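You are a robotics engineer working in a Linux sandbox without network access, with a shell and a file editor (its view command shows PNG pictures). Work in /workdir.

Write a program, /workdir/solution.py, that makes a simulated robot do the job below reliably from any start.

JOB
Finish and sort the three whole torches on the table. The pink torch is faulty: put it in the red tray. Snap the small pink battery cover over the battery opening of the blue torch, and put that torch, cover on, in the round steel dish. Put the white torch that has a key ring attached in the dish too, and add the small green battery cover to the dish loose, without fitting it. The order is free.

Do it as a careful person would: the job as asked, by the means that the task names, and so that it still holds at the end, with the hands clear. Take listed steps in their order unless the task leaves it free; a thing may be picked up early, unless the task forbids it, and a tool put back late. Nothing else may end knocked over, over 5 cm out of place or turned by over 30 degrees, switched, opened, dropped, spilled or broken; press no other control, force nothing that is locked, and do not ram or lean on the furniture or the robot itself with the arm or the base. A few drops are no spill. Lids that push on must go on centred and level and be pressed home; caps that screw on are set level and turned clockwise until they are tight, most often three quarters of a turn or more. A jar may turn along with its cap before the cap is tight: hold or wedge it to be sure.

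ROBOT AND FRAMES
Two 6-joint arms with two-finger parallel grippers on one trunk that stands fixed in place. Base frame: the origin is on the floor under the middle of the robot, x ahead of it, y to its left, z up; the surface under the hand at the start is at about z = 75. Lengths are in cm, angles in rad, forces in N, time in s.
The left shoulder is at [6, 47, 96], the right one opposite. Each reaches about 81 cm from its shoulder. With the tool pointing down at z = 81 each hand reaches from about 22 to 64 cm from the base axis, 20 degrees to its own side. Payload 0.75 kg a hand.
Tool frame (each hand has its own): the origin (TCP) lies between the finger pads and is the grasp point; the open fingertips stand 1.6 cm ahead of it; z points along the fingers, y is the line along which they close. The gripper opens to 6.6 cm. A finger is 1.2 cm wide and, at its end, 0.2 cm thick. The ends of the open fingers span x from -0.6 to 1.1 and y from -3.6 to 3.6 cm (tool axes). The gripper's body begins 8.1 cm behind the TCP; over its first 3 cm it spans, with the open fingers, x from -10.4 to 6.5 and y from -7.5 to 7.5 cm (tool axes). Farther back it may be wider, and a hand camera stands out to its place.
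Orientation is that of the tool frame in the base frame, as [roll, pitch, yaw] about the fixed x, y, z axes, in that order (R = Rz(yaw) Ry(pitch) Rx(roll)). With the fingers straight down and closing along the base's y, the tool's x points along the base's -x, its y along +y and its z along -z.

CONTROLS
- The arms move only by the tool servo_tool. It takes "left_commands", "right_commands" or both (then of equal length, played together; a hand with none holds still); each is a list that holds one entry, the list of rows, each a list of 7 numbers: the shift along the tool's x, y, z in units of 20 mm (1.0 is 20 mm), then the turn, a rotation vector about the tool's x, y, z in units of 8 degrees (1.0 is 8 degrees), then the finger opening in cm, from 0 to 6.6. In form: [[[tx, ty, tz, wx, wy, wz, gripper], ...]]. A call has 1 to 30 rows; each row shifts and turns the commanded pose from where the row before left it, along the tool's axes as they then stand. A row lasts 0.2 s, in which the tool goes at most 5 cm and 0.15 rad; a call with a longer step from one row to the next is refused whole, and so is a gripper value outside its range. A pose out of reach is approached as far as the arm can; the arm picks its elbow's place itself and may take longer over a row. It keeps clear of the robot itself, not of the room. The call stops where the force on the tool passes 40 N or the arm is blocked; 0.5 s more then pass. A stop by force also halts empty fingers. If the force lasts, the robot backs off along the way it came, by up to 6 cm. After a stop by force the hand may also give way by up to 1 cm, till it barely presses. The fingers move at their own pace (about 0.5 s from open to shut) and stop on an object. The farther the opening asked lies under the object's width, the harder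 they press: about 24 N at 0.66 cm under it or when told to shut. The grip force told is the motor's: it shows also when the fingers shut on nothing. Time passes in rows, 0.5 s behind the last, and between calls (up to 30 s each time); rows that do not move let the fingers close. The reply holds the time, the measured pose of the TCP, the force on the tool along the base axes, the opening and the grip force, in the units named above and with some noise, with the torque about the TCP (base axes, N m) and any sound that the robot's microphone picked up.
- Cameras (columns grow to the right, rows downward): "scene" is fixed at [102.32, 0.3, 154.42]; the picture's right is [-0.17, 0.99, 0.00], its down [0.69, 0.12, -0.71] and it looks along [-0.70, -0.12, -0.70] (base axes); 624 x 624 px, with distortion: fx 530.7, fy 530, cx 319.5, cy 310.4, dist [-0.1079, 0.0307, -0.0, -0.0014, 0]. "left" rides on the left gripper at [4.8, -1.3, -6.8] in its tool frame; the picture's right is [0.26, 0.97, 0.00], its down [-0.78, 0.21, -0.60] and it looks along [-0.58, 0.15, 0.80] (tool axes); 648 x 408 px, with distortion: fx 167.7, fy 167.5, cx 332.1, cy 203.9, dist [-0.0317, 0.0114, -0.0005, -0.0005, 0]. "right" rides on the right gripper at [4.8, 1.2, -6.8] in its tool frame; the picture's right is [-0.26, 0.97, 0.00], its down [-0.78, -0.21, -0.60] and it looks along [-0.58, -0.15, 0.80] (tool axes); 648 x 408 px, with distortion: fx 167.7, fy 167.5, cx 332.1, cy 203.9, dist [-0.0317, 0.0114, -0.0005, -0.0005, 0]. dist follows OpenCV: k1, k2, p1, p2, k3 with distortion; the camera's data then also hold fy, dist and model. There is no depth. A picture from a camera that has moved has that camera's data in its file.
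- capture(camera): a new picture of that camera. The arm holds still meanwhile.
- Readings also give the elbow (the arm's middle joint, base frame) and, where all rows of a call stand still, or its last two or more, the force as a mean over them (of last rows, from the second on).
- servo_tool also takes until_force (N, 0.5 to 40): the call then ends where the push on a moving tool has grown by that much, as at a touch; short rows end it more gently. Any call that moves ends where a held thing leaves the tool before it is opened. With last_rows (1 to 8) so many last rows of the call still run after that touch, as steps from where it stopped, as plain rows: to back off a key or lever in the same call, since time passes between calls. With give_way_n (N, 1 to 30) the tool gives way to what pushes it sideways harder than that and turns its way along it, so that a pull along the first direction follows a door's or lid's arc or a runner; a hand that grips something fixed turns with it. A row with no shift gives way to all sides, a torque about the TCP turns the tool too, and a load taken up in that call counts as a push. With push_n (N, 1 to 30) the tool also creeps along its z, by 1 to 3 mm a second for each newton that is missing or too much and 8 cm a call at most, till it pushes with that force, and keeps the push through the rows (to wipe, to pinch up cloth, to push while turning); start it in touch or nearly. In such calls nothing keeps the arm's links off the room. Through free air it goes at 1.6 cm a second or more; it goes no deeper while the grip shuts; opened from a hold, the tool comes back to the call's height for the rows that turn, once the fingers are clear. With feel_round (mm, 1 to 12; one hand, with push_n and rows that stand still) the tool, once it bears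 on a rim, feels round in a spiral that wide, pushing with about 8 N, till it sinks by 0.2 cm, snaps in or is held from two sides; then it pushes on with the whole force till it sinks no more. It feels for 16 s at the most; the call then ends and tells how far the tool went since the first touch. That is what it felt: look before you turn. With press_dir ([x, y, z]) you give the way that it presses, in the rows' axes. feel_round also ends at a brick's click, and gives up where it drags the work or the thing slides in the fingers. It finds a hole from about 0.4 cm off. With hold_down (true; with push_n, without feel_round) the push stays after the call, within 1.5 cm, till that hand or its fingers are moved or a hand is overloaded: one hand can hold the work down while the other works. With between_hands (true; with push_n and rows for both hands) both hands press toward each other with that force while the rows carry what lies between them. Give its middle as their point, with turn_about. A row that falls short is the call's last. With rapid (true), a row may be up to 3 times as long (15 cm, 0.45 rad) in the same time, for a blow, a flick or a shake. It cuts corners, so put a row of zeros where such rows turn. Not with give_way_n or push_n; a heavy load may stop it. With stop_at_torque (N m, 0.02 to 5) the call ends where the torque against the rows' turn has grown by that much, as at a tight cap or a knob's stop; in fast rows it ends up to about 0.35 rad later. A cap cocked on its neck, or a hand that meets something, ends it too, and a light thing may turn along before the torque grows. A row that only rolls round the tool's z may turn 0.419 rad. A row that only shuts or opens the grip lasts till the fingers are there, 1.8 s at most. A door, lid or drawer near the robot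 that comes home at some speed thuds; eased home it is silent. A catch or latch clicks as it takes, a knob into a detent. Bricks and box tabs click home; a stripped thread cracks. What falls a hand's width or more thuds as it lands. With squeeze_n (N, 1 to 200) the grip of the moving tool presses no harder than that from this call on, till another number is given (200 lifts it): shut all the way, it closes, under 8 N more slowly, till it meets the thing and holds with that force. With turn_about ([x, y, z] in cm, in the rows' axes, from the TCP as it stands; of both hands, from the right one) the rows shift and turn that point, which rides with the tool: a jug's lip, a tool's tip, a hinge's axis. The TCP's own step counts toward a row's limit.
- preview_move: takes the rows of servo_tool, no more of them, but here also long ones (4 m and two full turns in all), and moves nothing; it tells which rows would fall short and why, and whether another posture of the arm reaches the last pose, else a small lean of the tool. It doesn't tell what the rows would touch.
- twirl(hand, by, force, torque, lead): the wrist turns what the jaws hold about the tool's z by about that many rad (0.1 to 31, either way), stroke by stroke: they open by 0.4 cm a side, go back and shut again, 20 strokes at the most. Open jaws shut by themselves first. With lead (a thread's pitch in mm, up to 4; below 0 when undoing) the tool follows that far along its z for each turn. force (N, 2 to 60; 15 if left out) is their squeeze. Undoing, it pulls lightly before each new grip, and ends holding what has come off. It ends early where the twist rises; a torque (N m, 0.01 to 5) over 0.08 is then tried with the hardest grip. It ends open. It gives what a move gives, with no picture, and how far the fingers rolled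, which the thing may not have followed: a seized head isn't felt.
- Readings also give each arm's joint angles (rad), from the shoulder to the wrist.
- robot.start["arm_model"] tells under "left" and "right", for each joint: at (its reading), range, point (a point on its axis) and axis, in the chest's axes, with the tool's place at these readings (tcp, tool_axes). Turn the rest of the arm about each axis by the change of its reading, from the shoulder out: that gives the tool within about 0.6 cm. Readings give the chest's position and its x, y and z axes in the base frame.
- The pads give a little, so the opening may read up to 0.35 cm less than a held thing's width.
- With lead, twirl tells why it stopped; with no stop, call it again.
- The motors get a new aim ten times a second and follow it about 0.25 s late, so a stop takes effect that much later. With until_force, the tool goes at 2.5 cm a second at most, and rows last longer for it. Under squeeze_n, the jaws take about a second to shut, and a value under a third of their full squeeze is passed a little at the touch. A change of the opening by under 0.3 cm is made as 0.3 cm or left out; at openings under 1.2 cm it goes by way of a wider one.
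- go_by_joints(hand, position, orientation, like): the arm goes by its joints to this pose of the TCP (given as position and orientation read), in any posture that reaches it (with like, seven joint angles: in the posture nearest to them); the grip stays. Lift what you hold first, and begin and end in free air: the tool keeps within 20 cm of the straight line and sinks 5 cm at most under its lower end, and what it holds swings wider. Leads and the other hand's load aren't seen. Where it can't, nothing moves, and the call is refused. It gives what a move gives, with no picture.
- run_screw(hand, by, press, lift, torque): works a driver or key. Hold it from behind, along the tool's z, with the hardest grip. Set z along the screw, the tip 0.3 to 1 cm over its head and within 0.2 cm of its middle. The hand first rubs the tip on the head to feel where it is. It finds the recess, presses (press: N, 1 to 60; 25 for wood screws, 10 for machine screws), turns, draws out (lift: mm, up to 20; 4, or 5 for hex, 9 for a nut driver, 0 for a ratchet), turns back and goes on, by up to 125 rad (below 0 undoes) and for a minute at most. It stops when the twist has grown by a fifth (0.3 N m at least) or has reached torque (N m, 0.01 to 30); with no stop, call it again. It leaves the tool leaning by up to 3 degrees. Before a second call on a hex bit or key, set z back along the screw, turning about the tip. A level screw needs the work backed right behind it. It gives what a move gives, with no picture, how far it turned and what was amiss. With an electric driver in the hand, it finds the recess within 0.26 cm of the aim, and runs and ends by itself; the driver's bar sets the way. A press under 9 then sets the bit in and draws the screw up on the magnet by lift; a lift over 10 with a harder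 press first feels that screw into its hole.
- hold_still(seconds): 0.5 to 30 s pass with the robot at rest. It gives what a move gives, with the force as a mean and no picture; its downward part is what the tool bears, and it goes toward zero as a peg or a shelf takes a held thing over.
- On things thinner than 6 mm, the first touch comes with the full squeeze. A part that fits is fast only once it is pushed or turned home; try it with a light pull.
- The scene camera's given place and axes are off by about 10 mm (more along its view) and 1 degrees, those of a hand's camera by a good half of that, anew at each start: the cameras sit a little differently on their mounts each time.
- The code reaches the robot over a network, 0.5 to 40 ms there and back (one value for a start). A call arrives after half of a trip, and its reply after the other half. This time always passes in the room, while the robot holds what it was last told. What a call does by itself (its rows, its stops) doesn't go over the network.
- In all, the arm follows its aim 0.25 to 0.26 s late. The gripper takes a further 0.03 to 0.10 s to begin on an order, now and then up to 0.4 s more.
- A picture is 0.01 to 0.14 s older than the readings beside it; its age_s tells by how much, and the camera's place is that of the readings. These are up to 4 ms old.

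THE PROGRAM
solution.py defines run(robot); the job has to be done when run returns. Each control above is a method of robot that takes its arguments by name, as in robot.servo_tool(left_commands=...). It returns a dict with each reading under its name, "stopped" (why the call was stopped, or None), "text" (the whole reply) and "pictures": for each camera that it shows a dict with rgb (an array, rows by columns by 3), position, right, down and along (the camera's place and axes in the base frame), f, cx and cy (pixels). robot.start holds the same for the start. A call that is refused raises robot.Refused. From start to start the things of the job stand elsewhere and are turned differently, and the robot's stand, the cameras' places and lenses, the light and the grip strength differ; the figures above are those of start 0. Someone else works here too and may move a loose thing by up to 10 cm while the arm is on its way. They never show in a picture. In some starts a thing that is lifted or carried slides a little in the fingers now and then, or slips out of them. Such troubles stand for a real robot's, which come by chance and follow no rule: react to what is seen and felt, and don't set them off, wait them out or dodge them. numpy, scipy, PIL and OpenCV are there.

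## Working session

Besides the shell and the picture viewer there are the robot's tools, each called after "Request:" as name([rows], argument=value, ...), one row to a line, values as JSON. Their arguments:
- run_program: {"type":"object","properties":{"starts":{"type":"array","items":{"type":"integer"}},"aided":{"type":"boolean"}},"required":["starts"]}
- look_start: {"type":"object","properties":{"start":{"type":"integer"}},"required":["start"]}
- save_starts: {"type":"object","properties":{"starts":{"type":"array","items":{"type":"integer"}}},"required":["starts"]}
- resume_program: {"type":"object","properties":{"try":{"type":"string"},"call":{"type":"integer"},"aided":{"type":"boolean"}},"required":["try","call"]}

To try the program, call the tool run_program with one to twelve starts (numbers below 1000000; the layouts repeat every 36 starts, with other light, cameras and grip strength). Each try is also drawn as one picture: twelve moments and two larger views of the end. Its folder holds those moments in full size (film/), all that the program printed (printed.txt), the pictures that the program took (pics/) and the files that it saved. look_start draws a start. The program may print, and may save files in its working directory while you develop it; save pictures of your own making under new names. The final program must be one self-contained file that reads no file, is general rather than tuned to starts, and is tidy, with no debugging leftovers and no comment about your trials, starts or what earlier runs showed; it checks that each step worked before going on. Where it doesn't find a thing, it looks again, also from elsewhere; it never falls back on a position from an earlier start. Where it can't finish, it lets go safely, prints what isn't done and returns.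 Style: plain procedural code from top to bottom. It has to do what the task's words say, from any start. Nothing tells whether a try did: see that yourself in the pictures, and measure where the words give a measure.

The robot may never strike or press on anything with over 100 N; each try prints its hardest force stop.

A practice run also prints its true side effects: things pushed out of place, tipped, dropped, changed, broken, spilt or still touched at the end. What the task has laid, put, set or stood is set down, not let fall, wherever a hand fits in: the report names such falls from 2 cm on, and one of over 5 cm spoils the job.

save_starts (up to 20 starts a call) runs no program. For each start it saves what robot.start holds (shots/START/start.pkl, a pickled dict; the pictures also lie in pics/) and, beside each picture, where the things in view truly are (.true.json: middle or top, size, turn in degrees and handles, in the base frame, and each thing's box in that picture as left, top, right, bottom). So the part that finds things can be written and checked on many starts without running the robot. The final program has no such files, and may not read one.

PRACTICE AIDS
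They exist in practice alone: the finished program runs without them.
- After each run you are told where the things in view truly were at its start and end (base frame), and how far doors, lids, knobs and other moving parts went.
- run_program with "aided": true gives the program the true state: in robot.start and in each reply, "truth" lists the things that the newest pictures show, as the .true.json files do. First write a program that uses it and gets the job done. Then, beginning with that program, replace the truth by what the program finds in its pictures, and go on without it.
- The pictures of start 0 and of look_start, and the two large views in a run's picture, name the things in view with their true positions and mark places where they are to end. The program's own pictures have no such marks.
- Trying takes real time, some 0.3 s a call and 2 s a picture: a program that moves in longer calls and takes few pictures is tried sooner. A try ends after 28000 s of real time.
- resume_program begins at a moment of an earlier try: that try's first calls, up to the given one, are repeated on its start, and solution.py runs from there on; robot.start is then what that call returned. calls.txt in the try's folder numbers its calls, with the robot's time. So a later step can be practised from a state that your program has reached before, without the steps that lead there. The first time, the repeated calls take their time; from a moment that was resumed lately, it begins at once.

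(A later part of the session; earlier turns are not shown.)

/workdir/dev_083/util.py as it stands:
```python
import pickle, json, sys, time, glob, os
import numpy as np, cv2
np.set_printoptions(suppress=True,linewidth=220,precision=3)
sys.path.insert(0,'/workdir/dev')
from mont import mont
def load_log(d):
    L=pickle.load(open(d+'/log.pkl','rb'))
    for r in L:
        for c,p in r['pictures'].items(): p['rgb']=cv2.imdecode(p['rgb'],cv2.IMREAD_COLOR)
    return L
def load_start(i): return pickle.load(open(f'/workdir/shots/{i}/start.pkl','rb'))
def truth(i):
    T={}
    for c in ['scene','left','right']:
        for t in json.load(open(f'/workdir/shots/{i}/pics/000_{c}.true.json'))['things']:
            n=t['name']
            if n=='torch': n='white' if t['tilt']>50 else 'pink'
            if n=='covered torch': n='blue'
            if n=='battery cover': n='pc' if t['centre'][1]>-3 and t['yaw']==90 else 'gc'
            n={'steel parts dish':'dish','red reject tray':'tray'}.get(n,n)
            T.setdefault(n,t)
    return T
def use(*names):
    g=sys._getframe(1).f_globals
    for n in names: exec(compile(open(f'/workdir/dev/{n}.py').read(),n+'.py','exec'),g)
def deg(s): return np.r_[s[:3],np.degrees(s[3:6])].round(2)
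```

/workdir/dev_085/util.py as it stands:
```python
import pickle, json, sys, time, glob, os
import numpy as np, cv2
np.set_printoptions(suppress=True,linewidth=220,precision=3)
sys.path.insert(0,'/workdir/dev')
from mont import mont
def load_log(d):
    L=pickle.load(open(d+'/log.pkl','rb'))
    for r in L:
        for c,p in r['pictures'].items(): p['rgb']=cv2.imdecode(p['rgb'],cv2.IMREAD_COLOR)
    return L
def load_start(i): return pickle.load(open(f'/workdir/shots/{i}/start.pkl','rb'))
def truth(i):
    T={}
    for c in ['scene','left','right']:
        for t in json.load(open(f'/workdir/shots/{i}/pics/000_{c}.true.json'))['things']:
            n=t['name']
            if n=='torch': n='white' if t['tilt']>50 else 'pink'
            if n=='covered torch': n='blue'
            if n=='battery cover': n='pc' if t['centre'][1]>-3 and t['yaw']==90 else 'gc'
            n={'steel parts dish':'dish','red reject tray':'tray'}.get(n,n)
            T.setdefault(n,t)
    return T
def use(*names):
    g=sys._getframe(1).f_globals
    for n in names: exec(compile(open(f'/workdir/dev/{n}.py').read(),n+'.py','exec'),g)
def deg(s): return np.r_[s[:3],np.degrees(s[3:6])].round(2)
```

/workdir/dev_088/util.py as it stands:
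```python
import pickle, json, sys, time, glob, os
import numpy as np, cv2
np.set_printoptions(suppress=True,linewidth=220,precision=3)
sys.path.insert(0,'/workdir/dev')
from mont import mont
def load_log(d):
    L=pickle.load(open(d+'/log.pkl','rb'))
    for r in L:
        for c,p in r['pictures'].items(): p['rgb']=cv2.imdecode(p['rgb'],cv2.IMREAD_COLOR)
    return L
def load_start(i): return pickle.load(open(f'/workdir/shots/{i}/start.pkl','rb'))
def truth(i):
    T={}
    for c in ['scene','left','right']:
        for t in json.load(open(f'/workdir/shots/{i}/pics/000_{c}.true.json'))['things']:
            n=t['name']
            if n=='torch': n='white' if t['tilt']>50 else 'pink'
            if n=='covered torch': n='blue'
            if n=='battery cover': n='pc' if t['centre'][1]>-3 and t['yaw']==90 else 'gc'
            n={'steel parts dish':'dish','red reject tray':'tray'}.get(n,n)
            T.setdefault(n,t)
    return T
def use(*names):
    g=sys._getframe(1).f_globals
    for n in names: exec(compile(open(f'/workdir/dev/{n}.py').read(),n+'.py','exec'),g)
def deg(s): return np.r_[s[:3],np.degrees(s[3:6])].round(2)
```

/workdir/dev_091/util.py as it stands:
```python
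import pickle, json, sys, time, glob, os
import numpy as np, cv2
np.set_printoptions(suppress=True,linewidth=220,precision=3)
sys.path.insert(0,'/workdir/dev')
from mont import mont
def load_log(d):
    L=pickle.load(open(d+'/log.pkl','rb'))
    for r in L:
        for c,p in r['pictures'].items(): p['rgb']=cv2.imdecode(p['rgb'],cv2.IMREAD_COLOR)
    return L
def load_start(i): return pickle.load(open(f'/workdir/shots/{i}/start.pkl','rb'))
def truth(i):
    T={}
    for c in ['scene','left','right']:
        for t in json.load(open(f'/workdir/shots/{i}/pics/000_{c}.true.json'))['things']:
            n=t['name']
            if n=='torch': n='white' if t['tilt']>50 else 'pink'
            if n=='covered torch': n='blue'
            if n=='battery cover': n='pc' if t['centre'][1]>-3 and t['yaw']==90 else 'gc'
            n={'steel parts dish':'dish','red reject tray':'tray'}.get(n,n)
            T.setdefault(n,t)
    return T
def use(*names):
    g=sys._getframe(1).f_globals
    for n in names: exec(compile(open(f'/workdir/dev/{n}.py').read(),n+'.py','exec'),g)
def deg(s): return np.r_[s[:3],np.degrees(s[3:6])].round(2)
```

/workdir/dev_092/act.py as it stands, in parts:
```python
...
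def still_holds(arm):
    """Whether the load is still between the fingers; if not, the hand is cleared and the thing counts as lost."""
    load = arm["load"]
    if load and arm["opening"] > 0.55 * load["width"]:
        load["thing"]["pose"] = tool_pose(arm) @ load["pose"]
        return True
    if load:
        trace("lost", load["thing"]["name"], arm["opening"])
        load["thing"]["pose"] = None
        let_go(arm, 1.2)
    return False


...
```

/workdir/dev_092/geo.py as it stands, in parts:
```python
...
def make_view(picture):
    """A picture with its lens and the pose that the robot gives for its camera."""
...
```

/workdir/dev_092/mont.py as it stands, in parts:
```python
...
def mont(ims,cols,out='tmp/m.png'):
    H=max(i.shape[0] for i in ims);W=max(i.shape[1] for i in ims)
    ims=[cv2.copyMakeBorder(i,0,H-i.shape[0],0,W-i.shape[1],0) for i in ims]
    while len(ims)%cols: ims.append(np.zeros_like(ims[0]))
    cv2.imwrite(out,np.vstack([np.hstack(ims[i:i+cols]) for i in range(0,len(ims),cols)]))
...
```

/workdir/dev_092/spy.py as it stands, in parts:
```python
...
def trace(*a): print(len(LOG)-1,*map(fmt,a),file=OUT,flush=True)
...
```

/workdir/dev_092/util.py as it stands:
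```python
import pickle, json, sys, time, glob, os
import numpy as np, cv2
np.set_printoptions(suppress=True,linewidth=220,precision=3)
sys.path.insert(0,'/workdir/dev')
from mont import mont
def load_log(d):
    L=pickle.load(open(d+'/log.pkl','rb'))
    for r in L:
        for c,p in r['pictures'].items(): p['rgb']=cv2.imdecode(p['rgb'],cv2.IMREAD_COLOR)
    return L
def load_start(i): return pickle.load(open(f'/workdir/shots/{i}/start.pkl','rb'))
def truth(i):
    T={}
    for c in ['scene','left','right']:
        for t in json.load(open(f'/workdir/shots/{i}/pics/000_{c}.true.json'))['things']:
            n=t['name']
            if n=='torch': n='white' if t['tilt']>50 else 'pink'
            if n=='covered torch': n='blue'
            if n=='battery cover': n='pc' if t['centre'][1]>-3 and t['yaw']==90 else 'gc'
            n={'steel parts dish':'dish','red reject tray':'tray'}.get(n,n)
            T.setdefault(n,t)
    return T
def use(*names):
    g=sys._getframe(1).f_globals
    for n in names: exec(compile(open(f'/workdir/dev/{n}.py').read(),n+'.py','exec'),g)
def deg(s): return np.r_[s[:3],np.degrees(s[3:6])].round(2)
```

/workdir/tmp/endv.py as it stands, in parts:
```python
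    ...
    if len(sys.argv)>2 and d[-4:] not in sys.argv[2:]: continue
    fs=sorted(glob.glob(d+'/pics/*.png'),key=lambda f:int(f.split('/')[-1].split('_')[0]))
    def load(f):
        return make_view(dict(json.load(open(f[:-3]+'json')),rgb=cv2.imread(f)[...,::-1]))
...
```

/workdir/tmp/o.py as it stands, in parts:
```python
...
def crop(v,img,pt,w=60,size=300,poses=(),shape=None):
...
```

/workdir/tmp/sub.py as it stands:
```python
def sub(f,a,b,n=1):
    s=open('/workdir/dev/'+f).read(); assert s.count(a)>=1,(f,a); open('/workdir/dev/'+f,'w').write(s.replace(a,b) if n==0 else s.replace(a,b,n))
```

View /workdir/tmp/m.png

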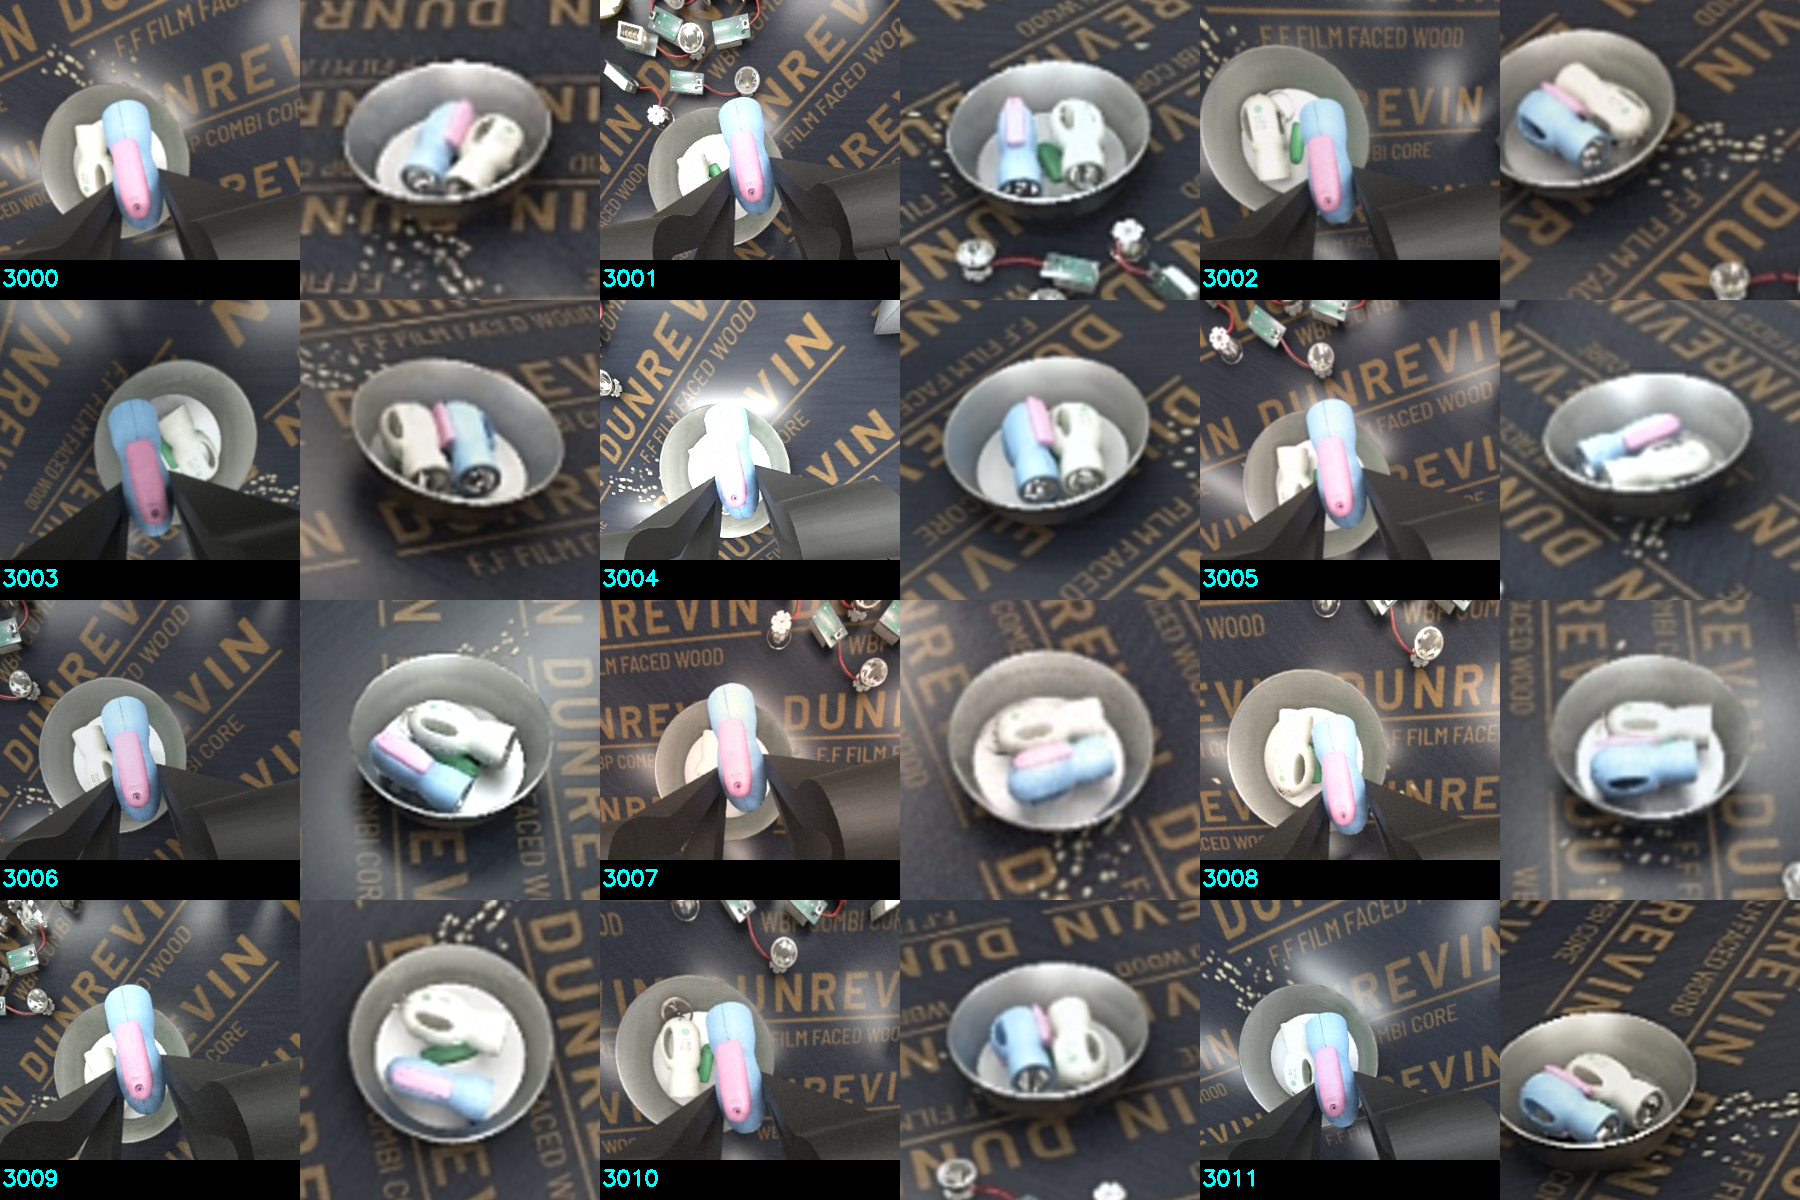

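```bash
cd /workdir; cat > tmp/dishv.py <<'E'
import sys,json; sys.path.insert(0,'tmp')
from o import *
# usage: dishv.py run x y ... -> every scene picture of that run, cropped at x,y
ims=[]; a=sys.argv[1:]
for d,x,y in zip(a[::3],a[1::3],a[2::3]):
    fs=sorted(glob.glob('runs/'+d+'/pics/*scene.png'),key=lambda f:int(f.split('/')[-1].split('_')[0])); last=None
    for f in fs:
        s=make_view(dict(json.load(open(f[:-3]+'json')),rgb=cv2.imread(f)[...,::-1])); pt=np.array([float(x),float(y),76.5])
        b=crop(s,s['rgb'],pt,s['lens'][0,0]*20/np.linalg.norm(s['pose'][:3,3]-pt),200)
        if last is not None and (np.abs(b.astype(int)-last).max(-1)>35).sum()<150: continue
        last=b.astype(int); cv2.putText(b,d[-4:]+' '+f.split('/')[-1][:3],(2,14),0,0.5,(0,255,255),1); ims.append(b)
mont(ims,8)
E
python tmp/dishv.py 093_start3000 47.5 -19.2 093_start3004 50 -19.4 093_start3005 53.7 -17.4 093_start3011 44.9 -22.2
```

```text
(no output)
```

View /workdir/tmp/m.png

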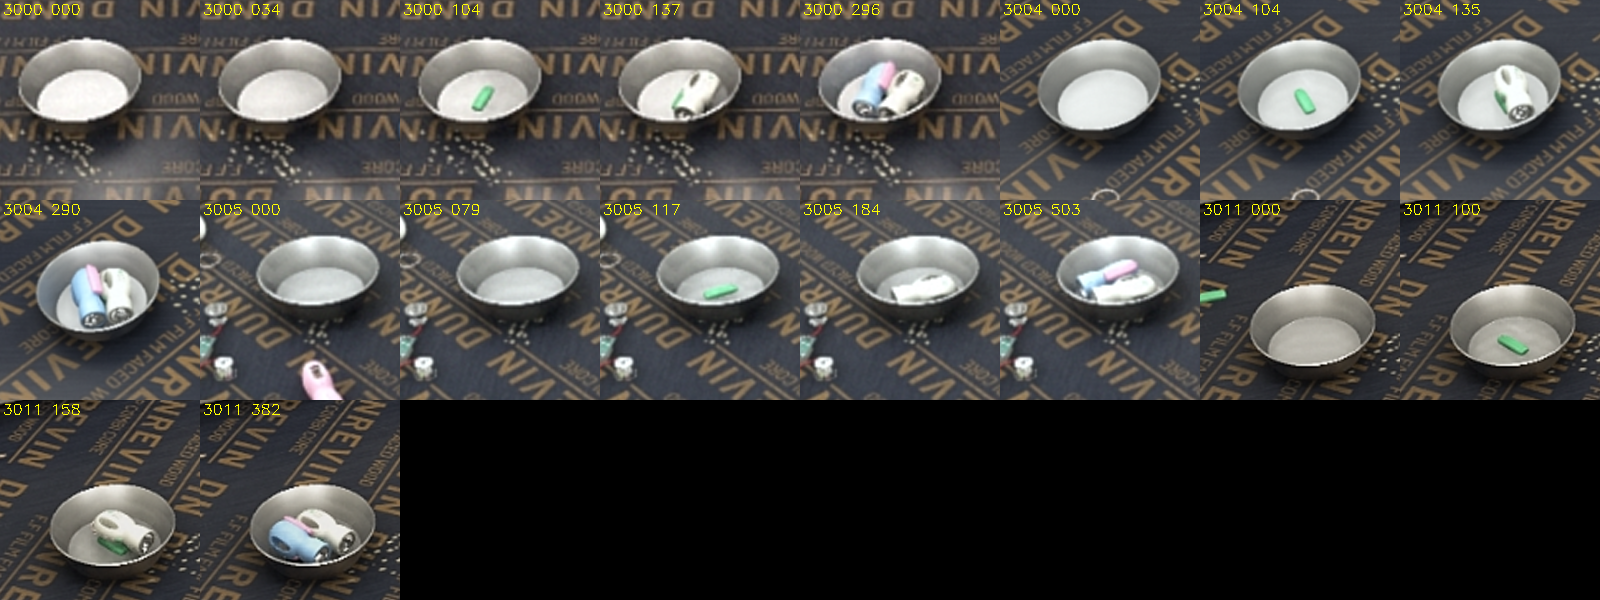

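View /workdir/runs/093_start3005/film.png

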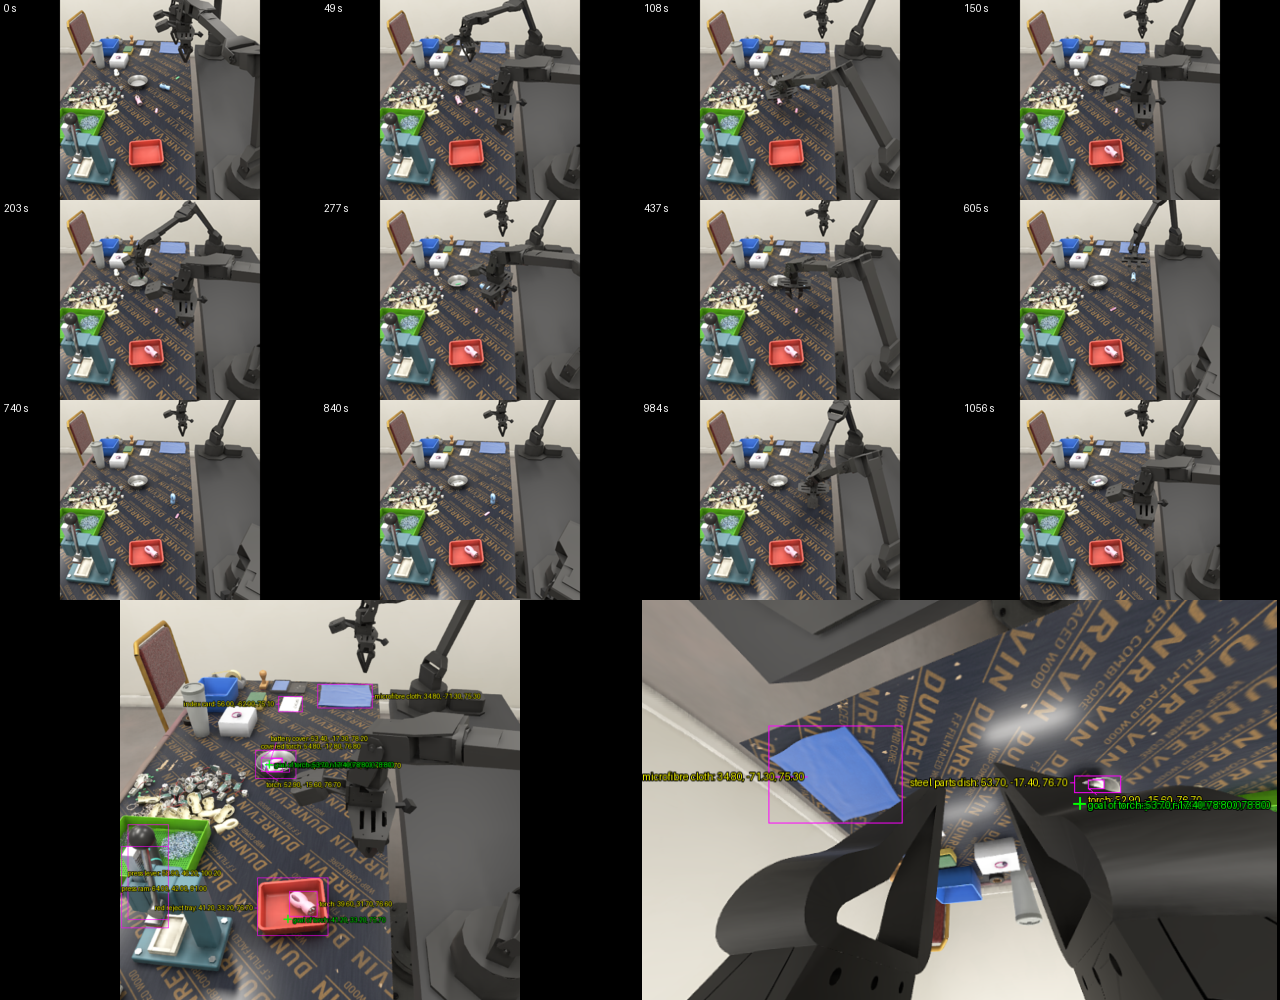

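```bash
cd /workdir; cat > tmp/seq.py <<'E'
import sys,json; sys.path.insert(0,'tmp')
from o import *
# usage: seq.py run from to [cols]: the program's own pictures in order, small
d=sys.argv[1]; ims=[]
for f in sorted(glob.glob('runs/'+d+'/pics/*.png'),key=lambda f:int(f.split('/')[-1].split('_')[0])):
    n=int(f.split('/')[-1].split('_')[0])
    if not int(sys.argv[2])<=n<=int(sys.argv[3]): continue
    if 'scene' in f:
        s=make_view(dict(json.load(open(f[:-3]+'json')),rgb=cv2.imread(f)[...,::-1])); pt=np.array([38,-8,75.])
        b=crop(s,s['rgb'],pt,s['lens'][0,0]*55/np.linalg.norm(s['pose'][:3,3]-pt),190)
    else: b=cv2.resize(cv2.imread(f)[20:300,192:472],(190,190),interpolation=cv2.INTER_AREA)[...,::-1].copy()
    cv2.putText(b,f.split('/')[-1][:5],(2,14),0,0.5,(0,255,255),1); ims.append(b)
mont(ims,10)
E
python tmp/seq.py 093_start3005 184 460
```

```text
(no output)
```

View /workdir/tmp/m.png

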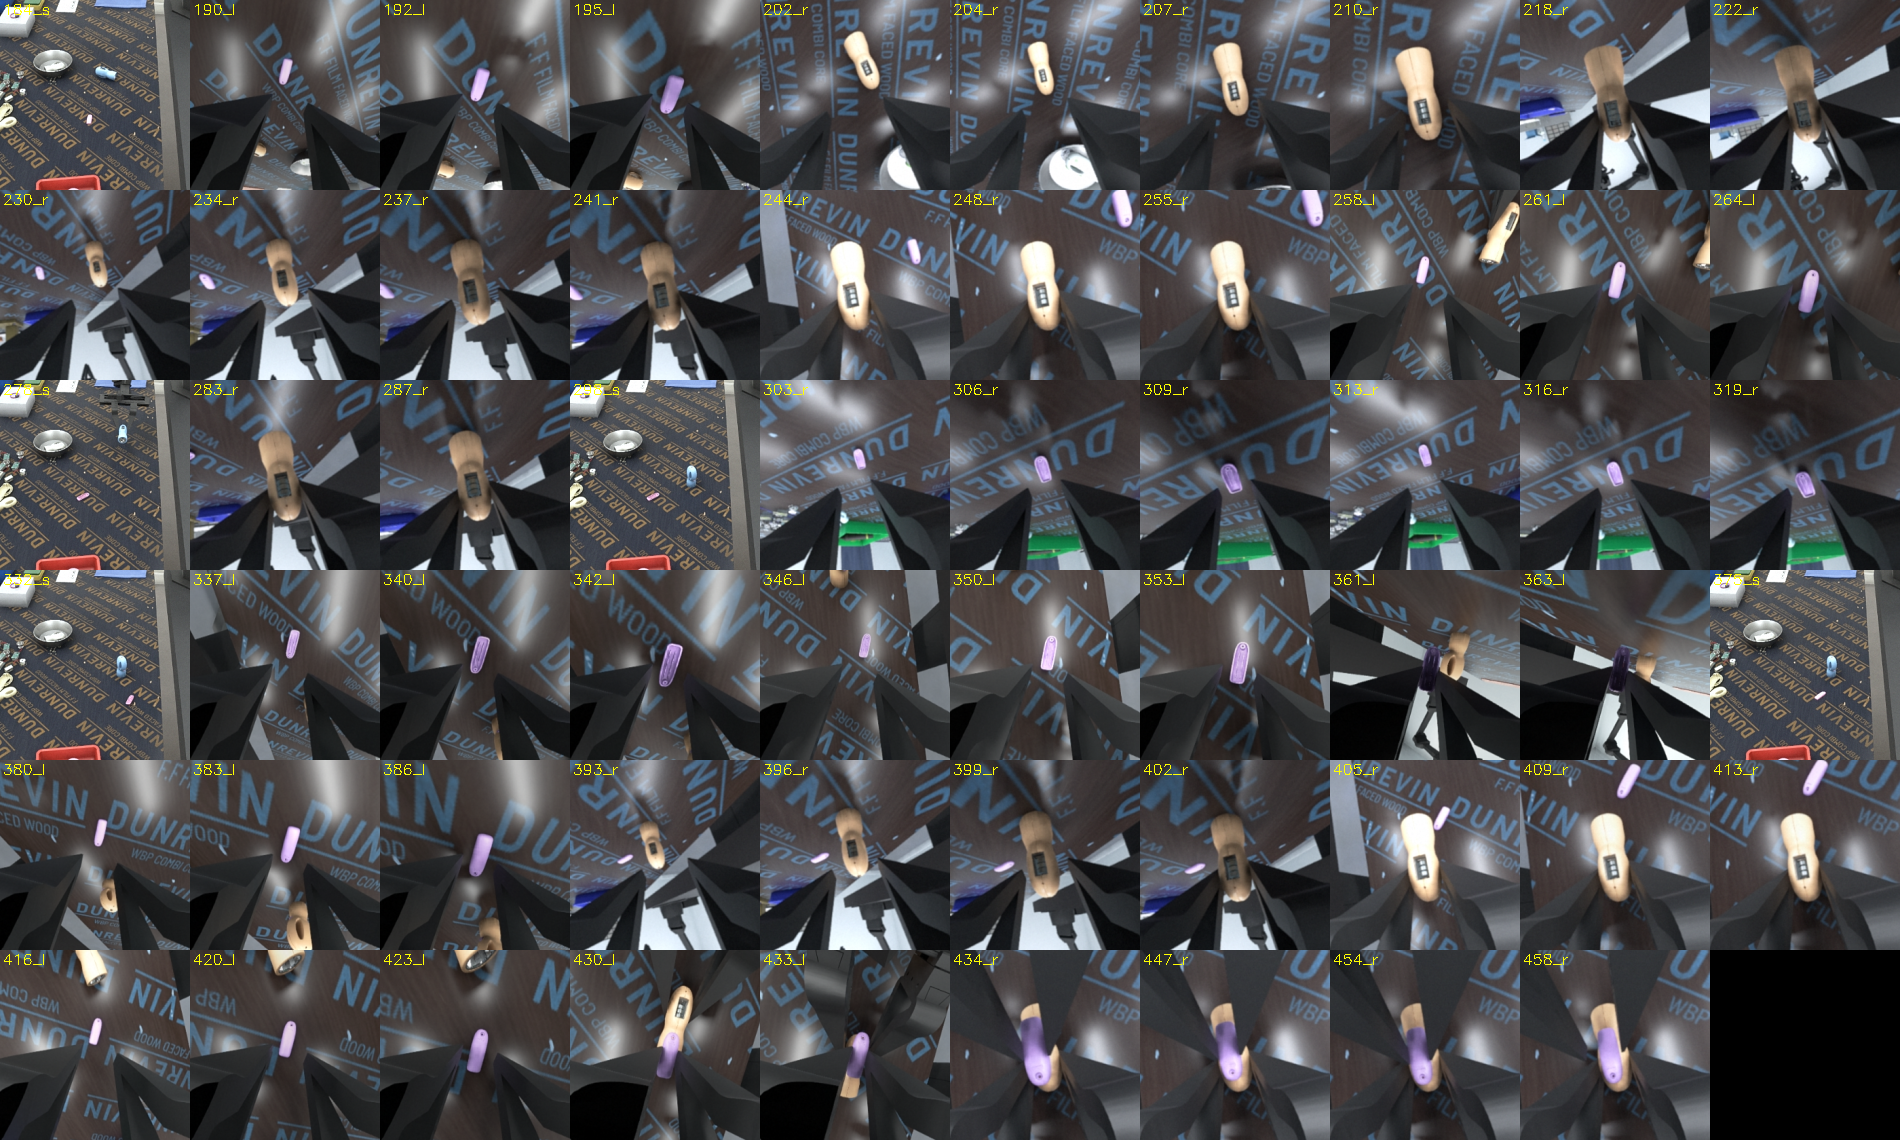

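```bash
cd /workdir; cat > tmp/ed.py <<'E'
from sub import sub
sub('act.py','''        trace("lost", load["thing"]["name"], arm["opening"])
''','''        trace("lost", load["thing"]["name"], arm["opening"])
        print(f"The {load['thing']['name']} has slipped out of the fingers.")
''')
E
cd tmp && python ed.py && cd .. && sed -i 's/\[20:300,192:472\],(190,190),interpolation=cv2.INTER_AREA)\[...,::-1\].copy()/[20:300,192:472],(190,190),interpolation=cv2.INTER_AREA)/' tmp/seq.py; cat tmp/b.sh; ./mk.sh
```

```text
#!/bin/bash
cd /workdir; for r in runs/$1_*; do echo -n "${r#runs/} "; grep -c "snap" $r/trace.txt | tr '\n' ' '; cat $r/printed.txt | tr '\n' ' '; grep -h -E "!!|lost|draw |SORTED.*False|Error|real time|window -|other side" $r/trace.txt | grep -v snap | sed 's/stopped in row [0-9]* //; s/; the commanded.*//; s/real time.*//; s/<.*//; s/(.* hand): the held thing left the tool/drop/' | cut -c1-70 | tr '\n' '|'; echo; done
```

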